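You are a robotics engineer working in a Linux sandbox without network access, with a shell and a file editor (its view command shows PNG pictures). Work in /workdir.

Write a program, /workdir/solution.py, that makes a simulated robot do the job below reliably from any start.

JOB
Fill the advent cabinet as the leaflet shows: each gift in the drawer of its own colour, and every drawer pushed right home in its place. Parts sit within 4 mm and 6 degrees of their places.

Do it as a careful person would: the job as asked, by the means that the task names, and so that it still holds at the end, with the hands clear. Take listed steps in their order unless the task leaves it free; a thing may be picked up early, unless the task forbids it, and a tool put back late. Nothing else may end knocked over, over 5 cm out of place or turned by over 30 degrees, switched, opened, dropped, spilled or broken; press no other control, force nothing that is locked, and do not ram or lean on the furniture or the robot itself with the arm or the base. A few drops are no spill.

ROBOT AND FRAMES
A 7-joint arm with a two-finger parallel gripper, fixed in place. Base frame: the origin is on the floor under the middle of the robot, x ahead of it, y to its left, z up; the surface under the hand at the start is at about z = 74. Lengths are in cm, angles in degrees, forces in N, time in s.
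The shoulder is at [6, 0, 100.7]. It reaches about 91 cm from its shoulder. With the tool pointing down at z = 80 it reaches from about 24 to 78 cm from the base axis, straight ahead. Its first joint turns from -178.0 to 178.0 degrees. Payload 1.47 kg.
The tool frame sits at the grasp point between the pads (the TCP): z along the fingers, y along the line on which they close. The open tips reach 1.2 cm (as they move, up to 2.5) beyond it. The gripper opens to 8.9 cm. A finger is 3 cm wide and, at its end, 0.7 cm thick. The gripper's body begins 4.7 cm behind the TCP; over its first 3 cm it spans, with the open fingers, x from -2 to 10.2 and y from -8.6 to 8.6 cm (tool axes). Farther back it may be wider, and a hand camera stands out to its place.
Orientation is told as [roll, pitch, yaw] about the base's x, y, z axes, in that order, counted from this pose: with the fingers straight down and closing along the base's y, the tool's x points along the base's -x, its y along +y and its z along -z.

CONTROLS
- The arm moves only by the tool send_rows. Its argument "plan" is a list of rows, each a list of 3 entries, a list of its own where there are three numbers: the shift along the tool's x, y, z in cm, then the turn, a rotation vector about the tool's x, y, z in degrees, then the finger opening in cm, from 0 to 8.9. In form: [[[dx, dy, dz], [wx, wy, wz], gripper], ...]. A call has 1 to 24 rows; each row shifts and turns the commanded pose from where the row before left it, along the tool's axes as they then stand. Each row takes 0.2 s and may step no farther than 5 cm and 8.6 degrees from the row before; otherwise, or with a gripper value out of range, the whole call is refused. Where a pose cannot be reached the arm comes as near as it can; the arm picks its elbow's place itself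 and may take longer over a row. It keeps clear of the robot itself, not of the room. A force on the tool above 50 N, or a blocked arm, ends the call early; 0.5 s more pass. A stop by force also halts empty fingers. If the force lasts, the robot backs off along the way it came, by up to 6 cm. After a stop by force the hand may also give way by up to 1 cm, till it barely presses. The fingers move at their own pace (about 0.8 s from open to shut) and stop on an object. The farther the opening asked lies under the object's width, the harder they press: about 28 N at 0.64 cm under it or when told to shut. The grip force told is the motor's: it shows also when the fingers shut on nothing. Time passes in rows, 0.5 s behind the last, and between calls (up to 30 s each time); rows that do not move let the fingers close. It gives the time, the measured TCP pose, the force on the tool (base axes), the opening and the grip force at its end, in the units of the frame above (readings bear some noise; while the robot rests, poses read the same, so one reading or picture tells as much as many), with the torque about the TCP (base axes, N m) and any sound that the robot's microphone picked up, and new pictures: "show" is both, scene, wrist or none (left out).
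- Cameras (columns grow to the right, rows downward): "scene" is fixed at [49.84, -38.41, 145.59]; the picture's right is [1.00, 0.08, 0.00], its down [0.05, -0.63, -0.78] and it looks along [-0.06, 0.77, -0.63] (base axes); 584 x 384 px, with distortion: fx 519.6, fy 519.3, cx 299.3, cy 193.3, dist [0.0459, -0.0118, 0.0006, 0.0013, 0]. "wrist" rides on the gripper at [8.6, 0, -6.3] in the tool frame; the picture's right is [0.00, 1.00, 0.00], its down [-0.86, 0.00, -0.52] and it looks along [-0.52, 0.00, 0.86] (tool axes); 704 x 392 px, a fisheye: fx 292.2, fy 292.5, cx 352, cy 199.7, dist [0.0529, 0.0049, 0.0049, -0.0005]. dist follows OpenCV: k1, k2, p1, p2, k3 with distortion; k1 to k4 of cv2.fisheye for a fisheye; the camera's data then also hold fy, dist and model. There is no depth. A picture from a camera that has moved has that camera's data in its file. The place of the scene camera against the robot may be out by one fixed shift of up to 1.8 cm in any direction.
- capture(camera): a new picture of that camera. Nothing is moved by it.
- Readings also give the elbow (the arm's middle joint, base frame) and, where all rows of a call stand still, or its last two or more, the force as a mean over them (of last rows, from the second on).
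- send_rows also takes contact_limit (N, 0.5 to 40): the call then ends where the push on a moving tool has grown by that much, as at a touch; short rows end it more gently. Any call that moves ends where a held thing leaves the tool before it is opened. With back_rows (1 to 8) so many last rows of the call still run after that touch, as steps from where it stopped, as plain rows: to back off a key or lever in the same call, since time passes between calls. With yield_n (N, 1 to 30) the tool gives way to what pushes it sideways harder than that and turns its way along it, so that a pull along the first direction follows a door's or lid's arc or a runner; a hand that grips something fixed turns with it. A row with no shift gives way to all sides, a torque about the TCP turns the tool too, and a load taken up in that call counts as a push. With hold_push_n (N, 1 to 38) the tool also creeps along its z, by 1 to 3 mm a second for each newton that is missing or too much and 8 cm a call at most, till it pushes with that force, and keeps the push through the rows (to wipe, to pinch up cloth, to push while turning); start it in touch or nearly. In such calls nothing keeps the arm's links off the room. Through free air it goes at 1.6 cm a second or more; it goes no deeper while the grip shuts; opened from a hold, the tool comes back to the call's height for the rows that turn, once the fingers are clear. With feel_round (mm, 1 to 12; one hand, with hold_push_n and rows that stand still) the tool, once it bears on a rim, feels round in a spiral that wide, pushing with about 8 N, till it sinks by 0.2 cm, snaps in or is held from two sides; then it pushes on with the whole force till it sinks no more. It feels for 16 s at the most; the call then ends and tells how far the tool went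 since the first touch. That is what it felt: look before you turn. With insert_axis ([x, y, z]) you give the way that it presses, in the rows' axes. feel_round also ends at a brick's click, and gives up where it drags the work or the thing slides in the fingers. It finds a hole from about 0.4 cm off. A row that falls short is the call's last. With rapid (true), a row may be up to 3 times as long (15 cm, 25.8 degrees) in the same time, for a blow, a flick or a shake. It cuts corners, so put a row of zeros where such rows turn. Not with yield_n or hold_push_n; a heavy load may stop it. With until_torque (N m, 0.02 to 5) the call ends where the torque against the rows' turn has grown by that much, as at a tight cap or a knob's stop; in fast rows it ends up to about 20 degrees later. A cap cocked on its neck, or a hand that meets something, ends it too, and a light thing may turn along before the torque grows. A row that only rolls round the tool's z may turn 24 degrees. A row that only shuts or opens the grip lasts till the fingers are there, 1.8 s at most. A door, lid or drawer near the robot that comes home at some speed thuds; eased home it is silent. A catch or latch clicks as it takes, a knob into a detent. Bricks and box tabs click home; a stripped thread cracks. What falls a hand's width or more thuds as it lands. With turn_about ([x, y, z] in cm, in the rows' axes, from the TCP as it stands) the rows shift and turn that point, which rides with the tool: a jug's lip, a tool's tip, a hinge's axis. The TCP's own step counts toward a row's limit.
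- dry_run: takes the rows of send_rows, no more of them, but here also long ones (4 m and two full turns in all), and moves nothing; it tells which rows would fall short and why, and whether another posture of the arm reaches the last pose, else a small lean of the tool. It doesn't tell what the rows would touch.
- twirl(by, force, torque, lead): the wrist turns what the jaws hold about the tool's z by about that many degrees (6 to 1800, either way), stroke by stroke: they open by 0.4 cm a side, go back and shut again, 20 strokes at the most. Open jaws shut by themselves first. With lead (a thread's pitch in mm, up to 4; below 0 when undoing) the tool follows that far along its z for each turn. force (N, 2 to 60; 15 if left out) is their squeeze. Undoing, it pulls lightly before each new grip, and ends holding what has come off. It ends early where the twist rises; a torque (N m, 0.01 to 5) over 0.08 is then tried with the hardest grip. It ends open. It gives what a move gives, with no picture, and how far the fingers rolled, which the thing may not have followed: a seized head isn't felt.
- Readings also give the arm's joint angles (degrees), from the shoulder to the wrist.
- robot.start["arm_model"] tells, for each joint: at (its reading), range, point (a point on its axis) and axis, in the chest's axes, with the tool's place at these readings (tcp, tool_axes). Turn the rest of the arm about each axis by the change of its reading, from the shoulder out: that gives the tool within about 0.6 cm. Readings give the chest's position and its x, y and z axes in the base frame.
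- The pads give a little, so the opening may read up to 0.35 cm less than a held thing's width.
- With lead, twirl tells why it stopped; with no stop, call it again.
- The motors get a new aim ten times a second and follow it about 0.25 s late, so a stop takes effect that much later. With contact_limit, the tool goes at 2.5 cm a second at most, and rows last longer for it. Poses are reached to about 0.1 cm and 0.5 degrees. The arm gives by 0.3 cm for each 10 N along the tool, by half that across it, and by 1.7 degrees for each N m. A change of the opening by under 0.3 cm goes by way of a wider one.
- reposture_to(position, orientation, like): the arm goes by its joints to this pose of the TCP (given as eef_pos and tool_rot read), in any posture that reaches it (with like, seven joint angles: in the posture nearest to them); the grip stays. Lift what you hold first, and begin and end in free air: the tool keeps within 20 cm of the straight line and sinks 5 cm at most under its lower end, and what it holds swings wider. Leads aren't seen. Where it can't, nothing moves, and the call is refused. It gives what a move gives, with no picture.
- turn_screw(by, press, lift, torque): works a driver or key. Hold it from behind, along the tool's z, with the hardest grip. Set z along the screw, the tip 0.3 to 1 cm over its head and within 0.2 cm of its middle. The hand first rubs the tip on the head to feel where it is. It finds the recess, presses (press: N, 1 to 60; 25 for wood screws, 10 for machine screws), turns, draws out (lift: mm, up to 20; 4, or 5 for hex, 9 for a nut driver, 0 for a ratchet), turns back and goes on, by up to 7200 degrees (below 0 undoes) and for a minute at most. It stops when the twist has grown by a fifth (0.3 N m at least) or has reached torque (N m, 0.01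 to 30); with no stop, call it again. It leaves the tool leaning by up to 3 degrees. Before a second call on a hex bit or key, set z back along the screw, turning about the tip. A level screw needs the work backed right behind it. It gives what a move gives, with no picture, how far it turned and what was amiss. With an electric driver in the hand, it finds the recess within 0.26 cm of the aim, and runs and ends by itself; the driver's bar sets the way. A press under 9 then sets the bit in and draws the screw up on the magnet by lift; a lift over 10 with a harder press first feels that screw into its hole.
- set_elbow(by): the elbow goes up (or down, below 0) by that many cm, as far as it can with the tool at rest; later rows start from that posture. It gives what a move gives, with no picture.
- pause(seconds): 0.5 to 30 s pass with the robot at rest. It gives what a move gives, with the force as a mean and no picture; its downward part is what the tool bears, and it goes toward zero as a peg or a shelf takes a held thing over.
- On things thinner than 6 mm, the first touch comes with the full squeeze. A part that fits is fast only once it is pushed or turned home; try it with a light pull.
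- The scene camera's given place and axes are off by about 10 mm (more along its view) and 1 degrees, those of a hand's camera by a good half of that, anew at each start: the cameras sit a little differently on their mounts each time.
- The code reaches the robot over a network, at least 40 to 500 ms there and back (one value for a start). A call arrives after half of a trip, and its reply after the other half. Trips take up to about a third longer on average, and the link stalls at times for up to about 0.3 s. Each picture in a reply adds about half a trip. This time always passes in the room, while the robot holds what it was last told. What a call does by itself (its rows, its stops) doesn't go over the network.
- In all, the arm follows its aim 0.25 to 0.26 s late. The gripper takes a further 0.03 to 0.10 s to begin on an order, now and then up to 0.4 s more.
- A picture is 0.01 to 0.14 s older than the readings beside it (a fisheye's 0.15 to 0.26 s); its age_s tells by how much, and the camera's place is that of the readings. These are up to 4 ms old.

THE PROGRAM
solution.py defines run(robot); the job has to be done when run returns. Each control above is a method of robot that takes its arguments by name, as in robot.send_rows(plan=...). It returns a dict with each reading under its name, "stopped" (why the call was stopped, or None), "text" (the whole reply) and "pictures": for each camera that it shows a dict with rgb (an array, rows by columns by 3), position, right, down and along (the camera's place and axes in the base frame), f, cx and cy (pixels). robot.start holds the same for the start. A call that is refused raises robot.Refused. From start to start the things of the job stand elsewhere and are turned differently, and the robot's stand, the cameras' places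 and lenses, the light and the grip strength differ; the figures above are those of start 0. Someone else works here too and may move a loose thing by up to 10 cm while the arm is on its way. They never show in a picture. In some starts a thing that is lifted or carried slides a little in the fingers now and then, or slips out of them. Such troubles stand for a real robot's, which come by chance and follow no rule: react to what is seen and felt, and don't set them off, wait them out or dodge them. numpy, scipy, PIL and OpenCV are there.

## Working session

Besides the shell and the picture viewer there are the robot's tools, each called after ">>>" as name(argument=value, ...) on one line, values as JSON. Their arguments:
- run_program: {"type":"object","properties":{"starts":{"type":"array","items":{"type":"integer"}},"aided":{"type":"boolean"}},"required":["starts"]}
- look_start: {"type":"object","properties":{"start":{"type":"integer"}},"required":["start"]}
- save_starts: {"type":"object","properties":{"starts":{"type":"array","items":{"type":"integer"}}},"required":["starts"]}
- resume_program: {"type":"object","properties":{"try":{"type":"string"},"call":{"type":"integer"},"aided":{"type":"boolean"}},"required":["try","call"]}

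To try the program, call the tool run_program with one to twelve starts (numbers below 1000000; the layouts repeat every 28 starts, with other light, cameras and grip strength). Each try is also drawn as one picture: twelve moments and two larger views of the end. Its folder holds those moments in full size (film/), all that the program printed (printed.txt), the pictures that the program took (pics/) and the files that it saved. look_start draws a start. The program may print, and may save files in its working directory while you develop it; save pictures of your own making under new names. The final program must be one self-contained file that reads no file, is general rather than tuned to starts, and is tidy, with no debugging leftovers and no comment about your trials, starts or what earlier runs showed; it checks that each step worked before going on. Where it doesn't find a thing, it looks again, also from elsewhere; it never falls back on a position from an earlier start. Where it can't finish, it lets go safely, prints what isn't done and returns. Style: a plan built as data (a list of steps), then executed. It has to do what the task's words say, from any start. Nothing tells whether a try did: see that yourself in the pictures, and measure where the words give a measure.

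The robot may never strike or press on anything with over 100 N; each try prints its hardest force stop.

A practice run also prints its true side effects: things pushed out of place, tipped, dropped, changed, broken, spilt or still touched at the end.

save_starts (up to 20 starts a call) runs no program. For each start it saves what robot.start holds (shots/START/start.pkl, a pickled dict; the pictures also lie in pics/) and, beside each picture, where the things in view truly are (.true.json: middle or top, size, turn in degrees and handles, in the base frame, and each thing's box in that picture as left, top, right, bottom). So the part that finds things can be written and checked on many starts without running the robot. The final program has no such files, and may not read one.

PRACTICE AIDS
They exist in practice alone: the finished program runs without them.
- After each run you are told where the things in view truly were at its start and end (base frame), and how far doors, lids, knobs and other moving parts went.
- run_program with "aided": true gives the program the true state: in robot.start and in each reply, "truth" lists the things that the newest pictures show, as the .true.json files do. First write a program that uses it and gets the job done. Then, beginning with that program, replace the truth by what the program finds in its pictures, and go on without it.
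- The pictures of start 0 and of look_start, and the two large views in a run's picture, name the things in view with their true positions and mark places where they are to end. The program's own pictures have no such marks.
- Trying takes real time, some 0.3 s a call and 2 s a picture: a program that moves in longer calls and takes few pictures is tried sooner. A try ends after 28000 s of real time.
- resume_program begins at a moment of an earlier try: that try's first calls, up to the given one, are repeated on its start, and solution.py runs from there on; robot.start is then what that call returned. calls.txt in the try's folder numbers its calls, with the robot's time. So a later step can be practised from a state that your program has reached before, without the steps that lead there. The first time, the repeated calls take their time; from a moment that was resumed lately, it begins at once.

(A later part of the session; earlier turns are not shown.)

```bash
cd /workdir && cat src/d_search.py src/e_arm.py
```

```text
# ---------------------------------------------------------------- searching the table

GRID_STEP, GRID_HALF, GRID_MIDDLE = 0.5, 160, np.array([40.0, 35.0])
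GRID = np.dstack(np.meshgrid(*[np.arange(-GRID_HALF, GRID_HALF + 1) * GRID_STEP] * 2)) + GRID_MIDDLE


def votes(colour, z, views, covering=()):
    """For each place of the grid at one height, the share of the views that show a colour there."""
    points = np.dstack([GRID, np.full(GRID.shape[:2], z)])
    total, count = 0, 0.1
    for view in views:
        pixels = view.project(points)
        seen = lookup(view.clear_of(covering), pixels) * (35 / np.linalg.norm(points - view.eye, axis=2)) ** 2
        total, count = total + seen * lookup(view.paint(colour), pixels), count + seen
    return (total / count).astype(np.float32)


def rim(colour, z, x, y, bands):
    """Signs along the four sides of a rectangle; a band is its distance outward from and to, and its weight."""
    return [(colour, z, [(x, (y[0] - b, y[0] - a), w) for a, b, w in bands]),
            (colour, z, [(x, (y[1] + a, y[1] + b), w) for a, b, w in bands]),
            (colour, z, [((x[0] - b, x[0] - a), y, w) for a, b, w in bands]),
            (colour, z, [((x[1] + a, x[1] + b), y, w) for a, b, w in bands])]


# A large thing is told by signs: a colour at a height, and weighted patches where it should or shouldn't be.
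SIGNS = {
    BOARD: rim("dark", TABLE_Z + 0.9, both(BOARD_SIZE[0] / 2), both(BOARD_SIZE[1] / 2), [(-4, 0, 1), (0, 4, -1)]),
    CABINET: rim("white", BOARD_Z + 1.8, both(PLINTH[0] / 2), (0, PLINTH[1]), [(-3, -1.5, -0.6), (-1, 1, 1), (2, 4, -0.6)])
    + [("wood", BOARD_Z + 9, [(both(9), (1, 5), 0.5)])],
    LEAFLET: [("white", TABLE_Z + 1, [(both(20), (0.5, 3), 1), (both(20), (-4, -1), -1)]),
              ("white", TABLE_Z + 1, [((-20, -17), (0.5, 6), 1), ((-25, -22), (0.5, 6), -1)]),
              ("white", TABLE_Z + 1, [((17, 20), (0.5, 6), 1), ((22, 25), (0.5, 6), -1)]),
              ("print", TABLE_Z + 12, [(both(20), (3, 9), 3)])]}


def likely_poses(shape, views, others, z, yaws, count):
    """Upright poses at which the signs of a large thing are best met."""
    maps = {key: votes(*key, views, others) for key in {sign[:2] for sign in SIGNS[shape]}}
    size, found = GRID.shape[:2], []
    for yaw in yaws:
        spin = cv2.getRotationMatrix2D((GRID_HALF, GRID_HALF), yaw, 1)
        sums = {key: np.pad(cv2.integral(cv2.warpAffine(m, spin, size), sdepth=cv2.CV_32F), 80, "edge")
                for key, m in maps.items()}
        score = 0
        for colour, height, patches in SIGNS[shape]:
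            contrast = 0
            for x, y, weight in patches:
                (x0, x1), (y0, y1) = (np.array([x, y]) / GRID_STEP).round().astype(int) + [80, 81]
                a, b, c, d = (sums[colour, height][j:j + size[0], i:i + size[1]] for j in (y0, y1) for i in (x0, x1))
                contrast = contrast + (a - b - c + d) * np.float32(weight / ((x1 - x0) * (y1 - y0)))
            score = score + np.sqrt(contrast.clip(0) + 0.03)
        offset = GRID.reshape(-1, 2)[score.argmax()] - GRID_MIDDLE
        found.append((score.max(), pose((*GRID_MIDDLE, z), turn(Z, yaw)) @ pose((*offset, 0))))
    poses = []
    for _, T in sorted(found, key=lambda f: -f[0]):
        if all(distance > 3 or angle > 15 for distance, angle in (apart(T, other) for other in poses)):
            poses.append(T)
    return poses[:count]


def best_fit(thing, poses, views, others, freedom):
    """Fit a large thing from each of the poses. Gives the share of its edges seen at the best, and that pose."""
    options = [thing.at(T) for T in poses]
    for option in options:
        fit([option], views, others, [9, 6], [FLAT])
        fit([option], views, others, [6, 4], [freedom])
    return max(((edge_support(o, views, others), o.pose) for o in options), key=lambda o: o[0])


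def find_blob(part, views, others):
    """Where the views best agree on a patch of a part's colour and size, and how well it is filled."""
    covering = [t for t in others if t.shape in (CABINET, LEAFLET) or t.colour == part.colour]
    seen = votes(part.colour, BOARD_Z - 0.2 + part.shape.high[2], views, covering)
    fill = cv2.GaussianBlur(seen, (0, 0), 3.2 if part.shape is DRAWER else 1.4)
    if part.shape is not DRAWER:
        fill -= 0.7 * cv2.GaussianBlur(seen, (0, 0), 4.5)
    return GRID.reshape(-1, 2)[fill.argmax()], fill.max()


def board_margin(board, points):
    """How far points lie inside the board's outline, seen from above."""
    return (np.array(BOARD_SIZE[:2]) / 2 - np.abs(apply(inverse(board.pose), points)[..., :2])).min(-1)


def likeness(part, views, others):
    """A score for a part's pose: about 1 where the views show it just so."""
    cover, trim, stray, _ = overlap(part, views, others)
    return 0.7 * cover + 0.3 * edge_support(part, views, others) + 0.1 * (trim - stray)


def ways_to_lie(part, place, board):
    """The poses in which a part may lie at a place: on the board, beside it, or leaning on its edge.

    Each comes with its freedom, and with a doubt that is the greater the rarer such a pose is.
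    """
    shape, middle = part.shape, np.array([*place[:2], BOARD_Z])
    margin = board_margin(board, middle)
    floors = [z for z, possible in ((BOARD_Z, margin > -0.6), (TABLE_Z, margin < 0.6 - shape.high[0])) if possible]
    inward = unit(np.array([board_margin(board, middle + 0.1 * axis) - margin for axis in (X, Y, Z)]))
    lean = turn(np.cross(inward, Z), np.degrees(np.arctan(0.8 / shape.radius)))
    for up, period in RESTS[shape]:
        for yaw in range(0, period, 30 if period < 360 else 45):
            R, doubt = turn(Z, yaw) @ align(up, Z), 0.0 if up is Z else 0.04
            for floor in floors:
                yield standing(shape, place, R, floor), FLAT, doubt
            if abs(margin) < shape.radius + 0.3:
                yield standing(shape, place, lean @ R, TABLE_Z), ANY_WAY, doubt + 0.02


def find_rest(part, place, views, others, board):
    """How a part lies near a place, and the score of that pose. The pose that it was known in has a head start."""
    guess = part.at(standing(part.shape, place, np.eye(3), BOARD_Z - 0.2))
    centre_on_colour(guess, views[:2], others)
    reach = max(5, round(0.6 * views[0].focal[0] / np.linalg.norm(guess.place - views[0].eye)))
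    options = [(part.at(T), freedom, doubt) for T, freedom, doubt in ways_to_lie(part, guess.place, board)]
    for option, freedom, _ in options:
        fit([option], views[:2], others, [reach, 5], [freedom])
    options = sorted(options, key=lambda o: o[2] - np.dot(overlap(o[0], views[:2], others), (1, 0.1, -0.1, 0)))[:6]
    if part.pose is not None and np.linalg.norm(part.place - guess.place) < 1.5:
        options.append((part.at(part.pose), FLAT if is_level(part) else ANY_WAY, -0.03))
    scored = []
    for option, freedom, doubt in options:
        fit([option], views, others, [6, 4, 3], [freedom])
        if freedom is FLAT or abs(option.bottom - TABLE_Z) < 0.6:
            scored.append((likeness(option, views, others) - doubt, option.pose))
    return max(scored, key=lambda o: o[0], default=(0, None))


def is_level(part):
    """Whether a part lies flat on one of its faces or, if it is round, on its side."""
    up = np.abs(part.pose[2, :3])
    return up.max() > 0.9998 or part.shape in (REEL, POT) and up[2] < 0.02


def orient_drawer(drawer, views, others, known):
    """Of a drawer's four poses with the same silhouette, the one whose knob and hollow the views show."""
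    def score(option):
        _, trim, stray, _ = overlap(option, views, others)
        knob, creases = (edges_shown(option, views, others, kind, 1.4) ** 2 - 0.33 for kind in (TRIM, CREASES))
        return (trim - 4 * stray + (0.2 * knob.sum() + 0.05 * creases.sum()) / len(views)
                + 0.3 * (option.tilt < 45) + 0.3 * (known is not None and apart(option.pose, known)[1] < 20))

    return max((drawer.at(drawer.pose @ pose(R=R)) for R in (np.eye(3), turn(X, 180), turn(Y, 180), turn(Z, 180))),
               key=score).pose


# ---------------------------------------------------------------- the arm

REST_AXES = np.diag([-1.0, 1.0, -1.0])
WRIST_LENGTH, FULL_STRETCH = 24.7, 72.0
STRIDE = 3.0


def hand(towards, pitch=0.0):
    """Tool axes with the camera on the side of this heading, and the fingers tipped that way by pitch."""
    return turn(Z, towards) @ turn(Y, -pitch) @ np.diag([1.0, -1.0, -1.0])


class Kinematics:
    """The arm's model. Its plain postures have the elbow about upright and the wrist untwisted."""

    AGILITY = np.array([1, 1, 0.3, 1, 1, 1, 1])

    def __init__(self, start):
        model, chest = start["arm_model"], np.array(start["chest position"])
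        self.zero = np.array(model["at"])
        self.points, self.axes = np.array(model["point"]) + chest, unit(np.array(model["axis"]))
        self.tool = pose(np.array(model["tcp"]) + chest, np.array(model["tool_axes"]).T)
        self.shoulder = self.points[0]
        self.low, self.high = (np.array(model["range"]) + [10, -10]).T
        self.low[2:6], self.high[2:5] = (-45, 31, -140, -30), (45, 173, 140)

    def forward(self, joints):
        """The tool's pose, and a point on each joint's axis with its direction."""
        R, t = np.eye(3), np.zeros(3)
        points, axes = np.empty((7, 3)), np.empty((7, 3))
        for i in range(7):
            points[i], axes[i] = R @ self.points[i] + t, R @ self.axes[i]
            R = R @ turn(self.axes[i], joints[i] - self.zero[i])
            t = points[i] - R @ self.points[i]
        return pose(t, R) @ self.tool, points, axes

    def polar(self, point):
        """The distance and the bearing of a point from the shoulder, seen from above."""
        offset = point[:2] - self.shoulder[:2]
        return np.linalg.norm(offset), heading(offset)

    def cartesian(self, radius, bearing, z):
        return turn(Z, bearing) @ X * radius + [*self.shoulder[:2], z]

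    def stretch(self, T):
        """How far the wrist is from the shoulder."""
        return np.linalg.norm(apply(T, (0, 0, -WRIST_LENGTH)) - self.shoulder)

    def solve(self, T, seed):
        """The posture near the seed that reaches a pose with room to spare, or None."""
        joints = np.array(seed, float)
        joints[2] /= 2
        for _ in range(25):
            now, points, axes = self.forward(joints)
            turn_left = 0.5 * np.cross(now[:3, :3].T, T[:3, :3].T).sum(0)
            error = np.r_[(T[:3, 3] - now[:3, 3]) / 30, turn_left]
            if np.abs(error).max() < 1e-3:
                fits = (joints >= self.low).all() and (joints <= self.high).all() and apart(now, T)[1] < 1
                return joints if fits else None
            J = np.vstack([np.cross(axes, now[:3, 3] - points).T / 30, axes.T]) * self.AGILITY
            step = self.AGILITY * (J.T @ np.linalg.solve(J @ J.T + 1e-4 * np.eye(6), error))
            joints += np.degrees(step) * min(1, 0.6 / np.abs(step).max())
        return None

    def posture(self, T):
        """A posture for a pose, or None."""
        if self.stretch(T) > FULL_STRETCH:
            return None
        radius, bearing = self.polar(apply(T, (0, 0, -WRIST_LENGTH)))
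        shoulder, elbow = np.interp(radius, [20, 50, 72], [-30, 20, 65]), np.interp(radius, [20, 50, 72], [155, 105, 45])
        bend = turn(Y, shoulder + elbow).T @ turn(Z, bearing).T @ T[:3, 2]
        flexion = angle_between(bend, Z)
        roll, spin = np.clip(heading(bend), -100, 100) * min(1, flexion / 25), self.parameters(T)[5]
        return self.solve(T, [bearing, shoulder, 0, elbow, roll, max(10, flexion), -spin - roll / 2])

    def track(self, poses):
        """The postures along a way, or None if the arm can't follow it."""
        postures = [self.posture(poses[0])]
        for T in poses[1:]:
            if postures[-1] is None:
                break
            postures.append(self.solve(T, postures[-1]))
        return None if postures[-1] is None else postures

    def parameters(self, T):
        """A tool pose as the arm sees it: radius, bearing, height, two angles of lean, and the hand's spin."""
        radius, bearing = self.polar(T[:3, 3])
        R = turn(Z, bearing).T @ T[:3, :3]
        lean = align(-Z, R[:, 2])
        return np.array([radius, bearing, T[2, 3], *rotvec(lean)[:2], heading(lean.T @ R[:, 0])])

    def from_parameters(self, radius, bearing, z, roll, pitch, spin):
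        return pose(self.cartesian(radius, bearing, z), turn(Z, bearing) @ from_rotvec((roll, pitch, 0)) @ hand(spin))

    def raised(self, T, height):
        """The pose brought to a height; far out, the hand leans outward as much as the arm's length needs."""
        T = shifted(T, Z * (height - T[2, 3]))
        outward = turn(Z, self.polar(T[:3, 3])[1]) @ -Y
        options = [pose(T[:3, 3], turn(outward, lean) @ T[:3, :3]) for lean in range(0, 41, 5)]
        return next((P for P in options if self.stretch(P) < FULL_STRETCH - 0.3), T)

    def arc(self, A, B, level):
        """Poses on the way from A (left out) to B that goes round the robot and never winds the wrist up.

        The hand's lean keeps to the arm, or with level it spins along with the hand, so that a load doesn't tip.
        """
        a, b = self.parameters(A), self.parameters(B)
        length = np.linalg.norm([b[0] - a[0], np.radians(b[1] - a[1]) * max(a[0], b[0]), b[2] - a[2]])
        angle = abs(b[1] + b[5] - a[1] - a[5]) + np.linalg.norm((b - a)[3:5]) * (0.3 if level else 1)
        way = np.linspace(a, b, int(max(length / STRIDE, angle / 7.5)) + 2)
        if level:
            leans = np.linspace(*[turn(Z, -p[5])[:2, :2] @ p[3:5] for p in (a, b)], len(way))
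            way[:, 3:5] = [turn(Z, p[5])[:2, :2] @ lean for p, lean in zip(way, leans)]
        return [self.from_parameters(*p) for p in way[1:]]


def between(A, B, share):
    return pose(A[:3, 3] + (B[:3, 3] - A[:3, 3]) * share, A[:3, :3] @ from_rotvec(rotvec(A[:3, :3].T @ B[:3, :3]) * share))


def line(A, B, step=STRIDE):
    """Poses on the straight way from A (left out) to B."""
    distance, angle = apart(A, B)
    n = int(max(distance / step, angle / 8.4)) + 1
    return [between(A, B, k / n) for k in range(1, n + 1)]


def eased(start, poses, gain):
    """A way timed so that it starts and ends softly: a row is at most gain cm longer or shorter than the last."""
    way = [start, *poses]
    marks = np.cumsum([0] + [max(distance, angle / 3, 1e-6) for distance, angle in map(apart, way, poses)])
    n = int(max(np.pi * np.sqrt(marks[-1] / 2 / gain), marks[-1] * np.pi / 2 / 2.7)) + 1
    places = np.interp(marks[-1] * (1 - np.cos(np.pi * np.arange(1, n) / n)) / 2, marks, range(len(way)))
    return [between(way[int(p)], way[int(p) + 1], p % 1) for p in places] + [way[-1]]


class Arm:
    """Sends moves to the robot and keeps its last readings."""

    def __init__(self, robot):
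        self.robot, self.grip = robot, WIDE_OPEN
        self.note(robot.start)

    def note(self, reading):
        turned = Rotation.from_euler("xyz", reading["tool_rot"], degrees=True).as_matrix()
        self.reading, self.opening, self.joints = reading, reading["opening"], np.array(reading["joint angles"])
        self.pose = pose(reading["eef_pos"], turned @ REST_AXES)

    def send(self, rows, **options):
        """Gives True if all rows ran."""
        for first in range(0, len(rows), 24):
            self.note(self.robot.send_rows(plan=rows[first:first + 24], **options))
            if self.reading["stopped"] or any(key.startswith("out of reach") for key in self.reading):
                return False
        return True

    def rest(self, rows=1, **options):
        return self.send([[[0, 0, 0], [0, 0, 0], self.grip]] * rows, **options)

        self.grip = float(np.clip(opening, 0, WIDE_OPEN))
        self.rest(2)

    def follow(self, poses, pace=4.0, **options):
        """Go through the poses, at most pace cm in a row."""
        rows, now = [], self.pose
        for target in poses:
            for T in line(now, target, pace):
                step = inverse(now) @ T
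                rows.append([step[:3, 3].tolist(), rotvec(step[:3, :3]).tolist(), self.grip])
                now = T
        return self.send(rows, **options)

    def settle(self, T, within=0.05):
        """Take out what is left of the error at a pose."""
        for _ in range(4):
            distance, angle = apart(self.pose, T)
            if distance < within and angle < 10 * within:
                break
            self.follow([T], 0.5)

    def reposture(self, T, joints):
        """Go to a pose by the joints."""
        angles = Rotation.from_matrix(T[:3, :3] @ REST_AXES).as_euler("xyz", degrees=True)
        self.note(self.robot.reposture_to(position=T[:3, 3].tolist(), orientation=angles.tolist(), like=joints.tolist()))
```

```bash
cd /workdir && cat src/f_world.py src/g_planner.py
```

```text
# ---------------------------------------------------------------- what is where

class World:
    """The things on the table, as far as the pictures have shown them. A thing without a pose is missing."""

    def __init__(self, arm):
        self.arm, self.camera = arm, Camera()
        self.table = Thing("table", TABLE, T=pose(Z * TABLE_Z))
        self.board, self.leaflet = Thing("board", BOARD), Thing("leaflet", LEAFLET)
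        self.cabinet = Thing("cabinet", CABINET)
        self.drawers = {c: Thing(f"{c} drawer", DRAWER, c) for c, _, _, _ in LEAFLET_STEPS}
        self.gifts = {c: Thing(f"{c} gift", shape, c) for c, shape, _, _ in LEAFLET_STEPS}
        self.parts = [*self.drawers.values(), *self.gifts.values()]
        self.things = [self.board, self.cabinet, self.leaflet, *self.parts]

    def known(self):
        """The things found, but for the board that lies under them."""
        return [t for t in self.things[1:] if t.pose is not None]

    def besides(self, thing):
        """The things found, but for this one and what it holds."""
        return [t for t in self.known() if t is not thing and t.holder is not thing and not t.is_packed]

    def missing(self):
        return [t for t in self.things if t.offset is None]

    def loose(self):
        return [t for t in self.parts if t.holder is None and t.pose is not None]

    def picture(self):
        self.arm.rest(show="wrist")
        return View(self.arm.reading["pictures"]["wrist"], self.camera, self.arm.pose, self.arm.opening)

    def calibrate(self, things, views, reaches):
        """Learn the camera's place from things that are known to stand flat."""
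        fit(things, views, self.known(), reaches, [FLAT] * len(things), self.camera)
        for view in views:
            view.mask_fingers()

    def find(self, thing, views):
        """Search the views for a thing; it gets a pose only if they show it well."""
        others = self.besides(thing)
        if thing is self.board:
            poses = likely_poses(BOARD, views, [], TABLE_Z, range(0, 180, 3), 1)
            score, T = best_fit(thing, poses, views, [], FLAT)
            found = score > 0.25
        elif thing is self.leaflet:
            facing = heading(self.board.place) - 90 + np.arange(-60, 61, 3)
            poses = likely_poses(LEAFLET, views, [t for t in others if t is self.cabinet], TABLE_Z, facing, 3)
            score, T = best_fit(thing, poses, views, others, FLAT)
            found = score > 0.4
        elif thing is self.cabinet:
            poses = likely_poses(CABINET, views, [], BOARD_Z, range(0, 360, 3), 2)
            poses += [T @ pose(Y * (PLINTH[1] - 2 * PLINTH_LIP), turn(Z, 180)) for T in poses]
            score, T = best_fit(thing, poses, views, others, ANY_WAY)
            found = score > 0.68
        else:
            place, fill = find_blob(thing, views, others)
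            return fill > (0.55 if thing.shape is DRAWER else 0.15) and self.identify(thing, place, views)
        thing.pose = T if found else None
        return found

    def identify(self, part, place, views):
        """Work out how a loose part lies near a place."""
        others = self.besides(part)
        guess = part.at(pose((*place[:2], BOARD_Z + 1)))
        views = sorted(views, key=lambda v: np.linalg.norm(v.eye - guess.place) / (overlap(guess, [v], others).seen + 1e-3))[:4]
        score, T = find_rest(part, place, views, others, self.board)
        if score < 0.4 or overlap(part.at(T), views, others).seen < 0.5:
            return False
        part.put(orient_drawer(part.at(T), views, others, part.pose) if part.shape is DRAWER else T)
        return True

    def review(self, view):
        """Search a view for the parts that it doesn't show as expected; those that aren't in it are missing."""
        for part in self.loose():
            if np.linalg.norm(part.place - view.eye) < 45:
                cover, _, _, seen = overlap(part, [view], self.besides(part))
                if seen > 0.8 and cover < (0.5 if part.shape is DRAWER else 0.25):
                    if not self.find(part, [view]) and cover < 0.15:
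                        part.lose()

    def follow_cabinet(self, view):
        """Correct the cabinet's place from a near view; it is missing if the view doesn't show it there."""
        cabinet = self.cabinet
        fit([cabinet], [view], self.known(), [14, 8, 5, 3, 3], [FLAT])
        if edge_support(cabinet, [view], self.known(), tolerance=2) < 0.55:
            cabinet.lose()

    def follow_load(self, load, view):
        """Find how a held part sits in the fingers. Gives how far it has slid, and by what angle it has turned."""
        before, closing = load.pose, self.arm.pose[:3, 1]
        ray = unit(load.place - view.eye)
        twists = [[*closing, 0, 0, 0], [*np.cross(closing, ray), 0, 0, 0]]
        if load.shape is DRAWER:
            twists += [[*ray, 0, 0, 0], [0, 0, 0, *closing]]
        fit([load], [view], self.besides(load), [16, 10], [np.transpose(twists[:2])])
        fit([load], [view], self.besides(load), [8, 5, 3, 3], [np.transpose(twists)])
        return np.linalg.norm(np.cross(load.place - before[:3, 3], closing)), apart(load.pose, before)[1]

    def follow_drawer(self, drawer, view):
        """Find how far out of its cell a drawer stands. Gives False if the view doesn't show it there."""
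        along = np.r_[self.cabinet.pose[:3, 1], 0, 0, 0][:, None]
        fit([drawer], [view], self.besides(drawer), [14, 8, 4, 3], [along])
        return overlap(drawer, [view], self.besides(drawer)).cover > 0.5


# ---------------------------------------------------------------- planning grips and ways

HOVER = 7.0            # the hand looks at a thing from this far over its grip
LIFT = 1.8             # a thing is lifted this far, and higher only where its way needs it
FRONT_PITCH = 30.0     # the hand's lean while it works at the cabinet's front
LOOK_GAP = 3.5         # a held drawer waits this far before its cell while the camera takes aim
SLIDE_IN = 3.3         # how far a drawer is slid into its cell before it is let go
GIFT_BITE = 0.7        # how much of a gift the fingertips cover to put it in
TIPS_IN_DRAWER = 0.6   # fingers that hold a gift fit this far into a drawer

# The space that parts are kept out of where the cabinet is to stand.
CABINET_ROOM = Shape([box(both(15), (-2, 16), (0, 12))], 2.0)

Grip = namedtuple("Grip", "pose width opening")
Move = namedtuple("Move", "grip target")

# Grips on a loose part: the hand's pitch, and how far the fingertips' middle is off the part's along z and x.
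BITES = [(0, 0.3, 0), (15, 0.3, 0.4), (-15, 0.3, -0.4), (30, 0.3, 0.8), (0, -0.25, 0), (-30, 0.3, -0.8),
         (45, 0.3, 1.1), (60, -0.35, 0.2), (-30, -0.2, 0.7)]


def above(T, height=None):
    """The pose over a grip from which the hand looks and comes down; the gable's grip is high already."""
    height = height or (HOVER if T[2, 3] < BOARD_Z + 12 else HOVER - 2)
    back = Z - T[:3, 2]
    return shifted(T, back * height / back[2])


def grips_at(tips, R, width):
    """A grip with the middle of the fingertips at a place, for a roomy and for a narrow approach."""
    T = pose(tips - R[:, 2] * tip_reach(width), R)
    return [Grip(T, width, round(width + room, 1)) for room in (1.7, 0.9)]


def width_along(shape, axis):
    return np.ptp(shape.painted_corners @ axis)


def loose_grips(part):
    """Grips on a part however it lies, in its own frame."""
    up = part.pose[2, :3]
    axes = [X, Y, Z]
    if part.shape in (REEL, POT):
        first = heading(up) + 90
        axes = [turn(Z, first + a) @ X for a in range(0, 180, 30)] + [Z]
    grips = []
    for y in [sign * axis for axis in axes for sign in (1, -1) if abs(axis @ up) < 0.55]:
        z = unit(y * (y @ up) - up)
        for pitch, deep, aside in BITES:
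            R = np.array([np.cross(y, z), y, z]).T @ turn(Y, pitch)
            over_knob = part.shape is DRAWER and y[1] != 0
            tips = Z * 0.4 if over_knob else R @ (aside, 0, deep)
            grips += grips_at(tips, R, width_along(part.shape, y))
    return grips


def grips_for(grips, up):
    """Those grips with which a part can be set down with this axis up."""
    return [g for g in grips for x, y, z in [up @ g.pose[:3, :3]] if -0.52 < x < 0.88 and abs(y) < 0.1 and z < 0]


def top_grips(gift):
    """Grips on the very top of an upright gift, across that side which goes along the drawer."""
    step = {PARCEL: 180, CUBE: 90}.get(gift.shape, 30)
    tips = Z * (gift.shape.high[2] - GIFT_BITE)
    return [g for a in range(0, 360, step) for g in grips_at(tips, hand(a), width_along(gift.shape, hand(a)[:, 1]))]


def front_grips():
    """Grips on the front of a drawer's sides, which leave the rest free to go into a cell."""
    R = hand(90, FRONT_PITCH)
    w, d, h = DRAWER_SIZE
    corner = R[:, 0] * FINGER_HALF_WIDTH
    return grips_at(np.array([0, d / 2 - SLIDE_IN - 0.25 - corner[1], 0.4 - h / 2 + corner[2]]), R, w)


def gable_grips():
    tips = np.array([0, BODY_DEPTH - GABLE_THICKNESS / 2, GABLE_TOP - 3.6])
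    return [Grip(pose(tips - hand(a, p)[:, 2] * tip_reach(0.4), hand(a, p)), GABLE_THICKNESS, 3.0)
            for p in (0, 15, 30) for a in (0, 180)]


def drop_poses():
    """The hand's poses, in a drawer's frame, at which it lets a gift go."""
    return [pose(Z * (DRAWER_SIZE[2] / 2 - TIPS_IN_DRAWER + tip_reach(2.5)), hand(a)) for a in (0, 180)]


def push_pose(short):
    """The hand's pose, in the frame of a drawer that is home, with the fingers so far short of its front."""
    R = hand(90, FRONT_PITCH)
    return pose(np.array([0, -DRAWER_SIZE[1] / 2 - short, 0.2]) - R @ (FINGER_HALF_WIDTH, 0, tip_reach(2.1)), R)


def before_cell(distance):
    """A drawer's pose, in the frame of its home, with its back so far before the cabinet's front."""
    return pose((0, -DRAWER_SIZE[1] - HOME_DEPTH - distance, 0.12))


def upward_axis(part):
    """The axis of a part that would point up if it lay level."""
    up = part.pose[2, :3]
    if part.shape in (REEL, POT) and abs(up[2]) < 0.7:
        return unit(up * (1, 1, 0))
    return np.eye(3)[np.abs(up).argmax()] * np.sign(up[np.abs(up).argmax()])


def anywhere(*_):
    return True


class Planner:
    """Finds grips, spots and ways that the arm can reach without touching anything."""

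    def __init__(self, kinematics, world):
        self.kinematics, self.world = kinematics, world
        self.failures = []

    def obstacles(self, but=()):
        return [t for t in self.world.known()
                if t not in but and t.holder not in but and t.holder is not self.world.arm and not t.is_packed]

    def touched(self, bodies, obstacles, margin):
        """The obstacles that one of the bodies comes too near to."""
        return [t for t in obstacles if any(is_near(b, t, margin + 1.2 * (t.shape is LEAFLET)) for b in bodies)]

    def hand_at(self, T, opening):
        return Thing("hand", hand_shape(round(opening, 1)), T=T)

    def is_clear(self, T, opening, obstacles, margin=0.3):
        body = self.hand_at(T, opening)
        floors = [t for t in (self.world.table, self.world.board) if t.pose is not None]
        return not self.touched([body], floors, 0.15) and not any(self.touched([body], [t], margin) for t in obstacles)

    def can_descend(self, T, grip, obstacles):
        """Whether the hand can come down to a pose from above, and close or open there."""
        way = [T] + line(T, above(T), 2.4)
        margin = 0.15 + (grip.opening - grip.width) / 5
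        if not (self.is_clear(T, grip.width, [], margin) and all(self.is_clear(P, grip.opening, obstacles, margin) for P in way)
                and self.is_clear(way[-1], grip.opening, obstacles, 1.0)):
            return False
        postures = self.kinematics.track([way[-1], T])
        return postures is not None and all(joints[5] > 6 for joints in postures)

    def strain(self, T):
        """How awkward a pose is for the arm."""
        radius, _, _, roll, pitch, spin = self.kinematics.parameters(T)
        return np.hypot(roll, pitch) / 12 + (spin / 110) ** 4 + (max(0, abs(radius - 53) - 8) / 7) ** 2

    def usable_grips(self, thing, grips, obstacles=None):
        """Those of the grips with which the hand can take a thing: the best first, those that have failed last."""
        obstacles = self.obstacles([thing]) if obstacles is None else obstacles
        now = self.kinematics.parameters(self.world.arm.pose)[5]

        def cost(grip):
            T = thing.pose @ grip.pose
            failed = sum(np.allclose(T[:3, 3], F[:3, 3], atol=1) and apart(T, F)[1] < 20 for F in self.failures)
            return (self.strain(T) + abs(self.kinematics.parameters(T)[5] - now) / 150 + 3 * failed
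                    + 3 * (grip.opening - grip.width < 1.2) + 2 * (grip.width > 5) + abs(T[2, 1]) * 3)

        return (g for g in sorted(grips, key=cost) if self.can_descend(thing.pose @ g.pose, g, obstacles))

    def has_grip(self, thing, grips, obstacles=None):
        return next(self.usable_grips(thing, grips, obstacles), None) is not None

    def is_flat(self, part):
        """Whether a part stands level, well on the board or well beside it."""
        margins = board_margin(self.world.board, apply(part.pose, part.shape.painted_corners))
        return part.tilt < 1 and (margins.min() > -0.6 or margins.max() < 0)

    def is_ready(self, part, obstacles):
        """Whether a gift can be picked, or a drawer be filled and picked, right where it stands."""
        if not self.is_flat(part):
            return False
        if part.shape is not DRAWER:
            return self.has_grip(part, top_grips(part), obstacles)
        drops = [Grip(T, 2.5, 3.4) for T in drop_poses()]
        return (self.has_grip(part, front_grips()[:1], obstacles) and self.has_grip(part, drops, obstacles)
                and not self.touched([part], obstacles, 1.0))

    def spots(self, part, up, obstacles):
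        """Free poses on the board for a part with one of its axes up, the handiest first."""
        board, shape = self.world.board, part.shape
        half = np.array(BOARD_SIZE[:2]) / 2 - shape.radius - 0.5
        places = apply(board.pose, [(x, y, 0) for x in np.linspace(*both(half[0]), 23) for y in np.linspace(*both(half[1]), 10)])
        room = np.min([t.shape.hull.distance(apply(inverse(t.pose), places + Z * 2)) - 3 * (t.shape.radius > 10)
                       for t in obstacles], axis=0) - shape.high[1]
        radius = np.array([self.kinematics.polar(p)[0] for p in places])
        cost = (np.linalg.norm(places - part.place, axis=1) / 15 + (np.maximum(0, np.abs(radius - 53) - 4) / 5) ** 2
                + np.maximum(0, 5 - room) * 0.7)
        for i in [i for i in np.argsort(cost) if room[i] > 1.2][:45]:
            facing = self.kinematics.polar(places[i])[1] - 90
            for yaw in (0, 40, -40, 80, -80, 120, -120, 180):
                yield standing(shape, places[i], turn(Z, facing + yaw) @ align(up, Z), BOARD_Z)

    def move_to_spot(self, part, up, accept, keep_clear=(), held_by=None):
        """A grip and a free spot, with this axis of the part up, that accept(part there, obstacles) agrees to."""
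        obstacles = self.obstacles([part])
        grips = [held_by] if held_by else list(itertools.islice(self.usable_grips(part, grips_for(loose_grips(part), up)), 6))
        for target in self.spots(part, up, obstacles + list(keep_clear)) if grips else ():
            there = part.at(target)
            if self.touched([there], obstacles + list(keep_clear), 1.2) or not accept(there, obstacles):
                continue
            for grip in grips:
                T = target @ grip.pose
                if abs(self.kinematics.parameters(T)[5]) < 155 and self.can_descend(T, grip, obstacles):
                    return Move(grip, target)
        return None

    def relocation(self, part, keep_clear=()):
        """A move that makes a part ready, or brings it nearer to that. A toppled one is turned a quarter at a time."""
        axis = upward_axis(part)

        def can_be_righted(there, obstacles):
            return self.has_grip(there, grips_for(loose_grips(there), Z), obstacles)

        if axis[2] > 0:
            aims = [(Z, self.is_ready), (Z, anywhere)]
        elif axis[2] < 0:
            aims = [(side, can_be_righted) for side in (Y, X, -Y, -X)] + [(axis, anywhere)]
        else:
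            aims = [(Z, self.is_ready), (axis, can_be_righted)]
        return next(filter(None, (self.move_to_spot(part, *aim, keep_clear) for aim in aims)), None)

    def in_the_way(self, part):
        """The fewest things that must go for the hand to take a part, and the hand where it would grip."""
        fixed = [t for t in self.obstacles([part]) if t.shape in (CABINET, LEAFLET)]
        for standing_by in (fixed, [t for t in fixed if t.shape is LEAFLET]):
            options = []
            for grip in itertools.islice(self.usable_grips(part, loose_grips(part), standing_by), 20):
                T = part.pose @ grip.pose
                hands = [self.hand_at(P, grip.opening) for P in (T, shifted(T, Z * 3.5), above(T))]
                options.append((self.touched(hands, self.obstacles([part]), 0.6), hands))
            options = [(things, hands) for things, hands in options if things]
            if options:
                return min(options, key=lambda o: len(o[0]))
        return [], []

    def lane(self, cabinet, home):
        """The hand's poses as it brings a drawer down before a cell, slides it in and pushes it home."""
        grip = front_grips()[0].pose
        way = [cabinet @ home @ before_cell(d) @ grip for d in (LOOK_GAP, 0.5, -SLIDE_IN)]
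        return [shifted(way[0], Z * 4), *way, cabinet @ home @ push_pose(0)]

    def is_workable(self, T):
        """Whether a cabinet at this pose stands flat on the board with all of its cells in easy reach."""
        plinth = apply(T, CABINET.solids[0].corners)
        lanes = [self.lane(T, cell(column, row)) for column in (0, 3) for row in (0, 1)]
        leaflet = [t for t in self.obstacles() if t.shape is LEAFLET]
        return (board_margin(self.world.board, plinth).min() > -0.5 and angle_between(T[:3, 2], Z) < 1.5
                and abs(self.kinematics.parameters(lanes[0][1])[5] + self.kinematics.parameters(lanes[3][1])[5]) < 110
                and all(self.kinematics.track(way) and self.is_clear(way[-1], 6, leaflet) for way in lanes))

    def shut_in(self, cabinet):
        """The loose parts that a cabinet keeps the hand from."""
        leaflet = [t for t in self.obstacles() if t.shape is LEAFLET]
        return [part for part in self.touched([cabinet], self.world.loose(), 9)
                if not self.has_grip(part, loose_grips(part), [cabinet, *leaflet])
                and self.has_grip(part, loose_grips(part), leaflet)]

    def cabinet_move(self, stuck=(), held_by=None):
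        """A move that makes the cabinet workable, and the few parts that must go first; none of them is stuck."""
        cabinet, board = self.world.cabinet, self.world.board.pose
        if board[:2, 1] @ (board[:2, 3] - self.kinematics.shoulder[:2]) < 0:
            board = board @ pose(R=turn(Z, 180))
        fixed = [t for t in self.obstacles([cabinet]) if t.shape is LEAFLET]
        grips = [held_by] if held_by else list(self.usable_grips(cabinet, gable_grips(), fixed))
        options = []
        for x, y in itertools.product(range(-18, 19, 3), (6.5, 4, 1.5)):
            there = cabinet.at(board @ pose((x, y, BOARD_SIZE[2])))
            crowd = self.touched([there], self.world.loose(), 2.0)
            if not self.touched([there], fixed, 1.5) and not set(crowd) & set(stuck):
                options.append((len(crowd) + abs(x) / 9 + (6.5 - y) / 4, there, crowd))
        for _, there, crowd in sorted(options, key=lambda o: o[0]):
            grip = next((g for g in grips if self.can_descend(there.pose @ g.pose, g, fixed)), None)
            if grip and self.is_workable(there.pose):
                crowd += [part for part in self.shut_in(there) if part not in crowd]
                if not set(crowd) & set(stuck):
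                    return Move(grip, there.pose), crowd
        return None, []

    def route(self, goal, opening, load=None):
        """The lowest free way to a pose, as legs: straight up, across, and up or down. None if there is none."""
        start, obstacles = self.world.arm.pose, self.obstacles([load] if load else [])
        level = load is not None and load.shape in (DRAWER, CABINET)
        lowest = start[2, 3] if load else max(start[2, 3], goal[2, 3])
        for height in lowest + np.r_[0:8:1.5, 9:max(10, 112 - lowest):3]:
            A, B = (self.kinematics.raised(T, height) for T in (start, goal))
            legs = [line(start, A), self.kinematics.arc(A, B, level), line(B, goal)]
            way = [T for leg in legs for T in leg if apart(T, start)[0] + apart(T, start)[1] / 5 > 0.8] or [goal]
            if all(self.is_passable(T, opening, load, obstacles, start, goal) for T in way):
                postures = self.kinematics.track(way)
                if postures and all(self.forearm_is_clear(q) for q in postures[::2]):
                    return legs
        return None

    def is_passable(self, T, opening, load, obstacles, start, goal):
        """Whether the hand and its load have room at a pose of a way; less will do near its ends."""
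        aside = min(np.linalg.norm((T - E)[:2, 3]) + apart(T, E)[1] / 5 for E in (start, goal))
        margin = min(1.2, 0.1 + 0.4 * aside)
        if load and self.touched([load.at(T @ load.offset)], [*obstacles, self.world.board], margin):
            return False
        return self.is_clear(T, opening, obstacles, margin)

    def forearm_is_clear(self, joints):
        points = np.linspace(*self.kinematics.forward(joints)[1][[3, 5]], 8)
        return all(t.shape.hull.distance(apply(inverse(t.pose), points)).min() > 6.5
                   for t in self.obstacles() if t.shape in (CABINET, LEAFLET))
```

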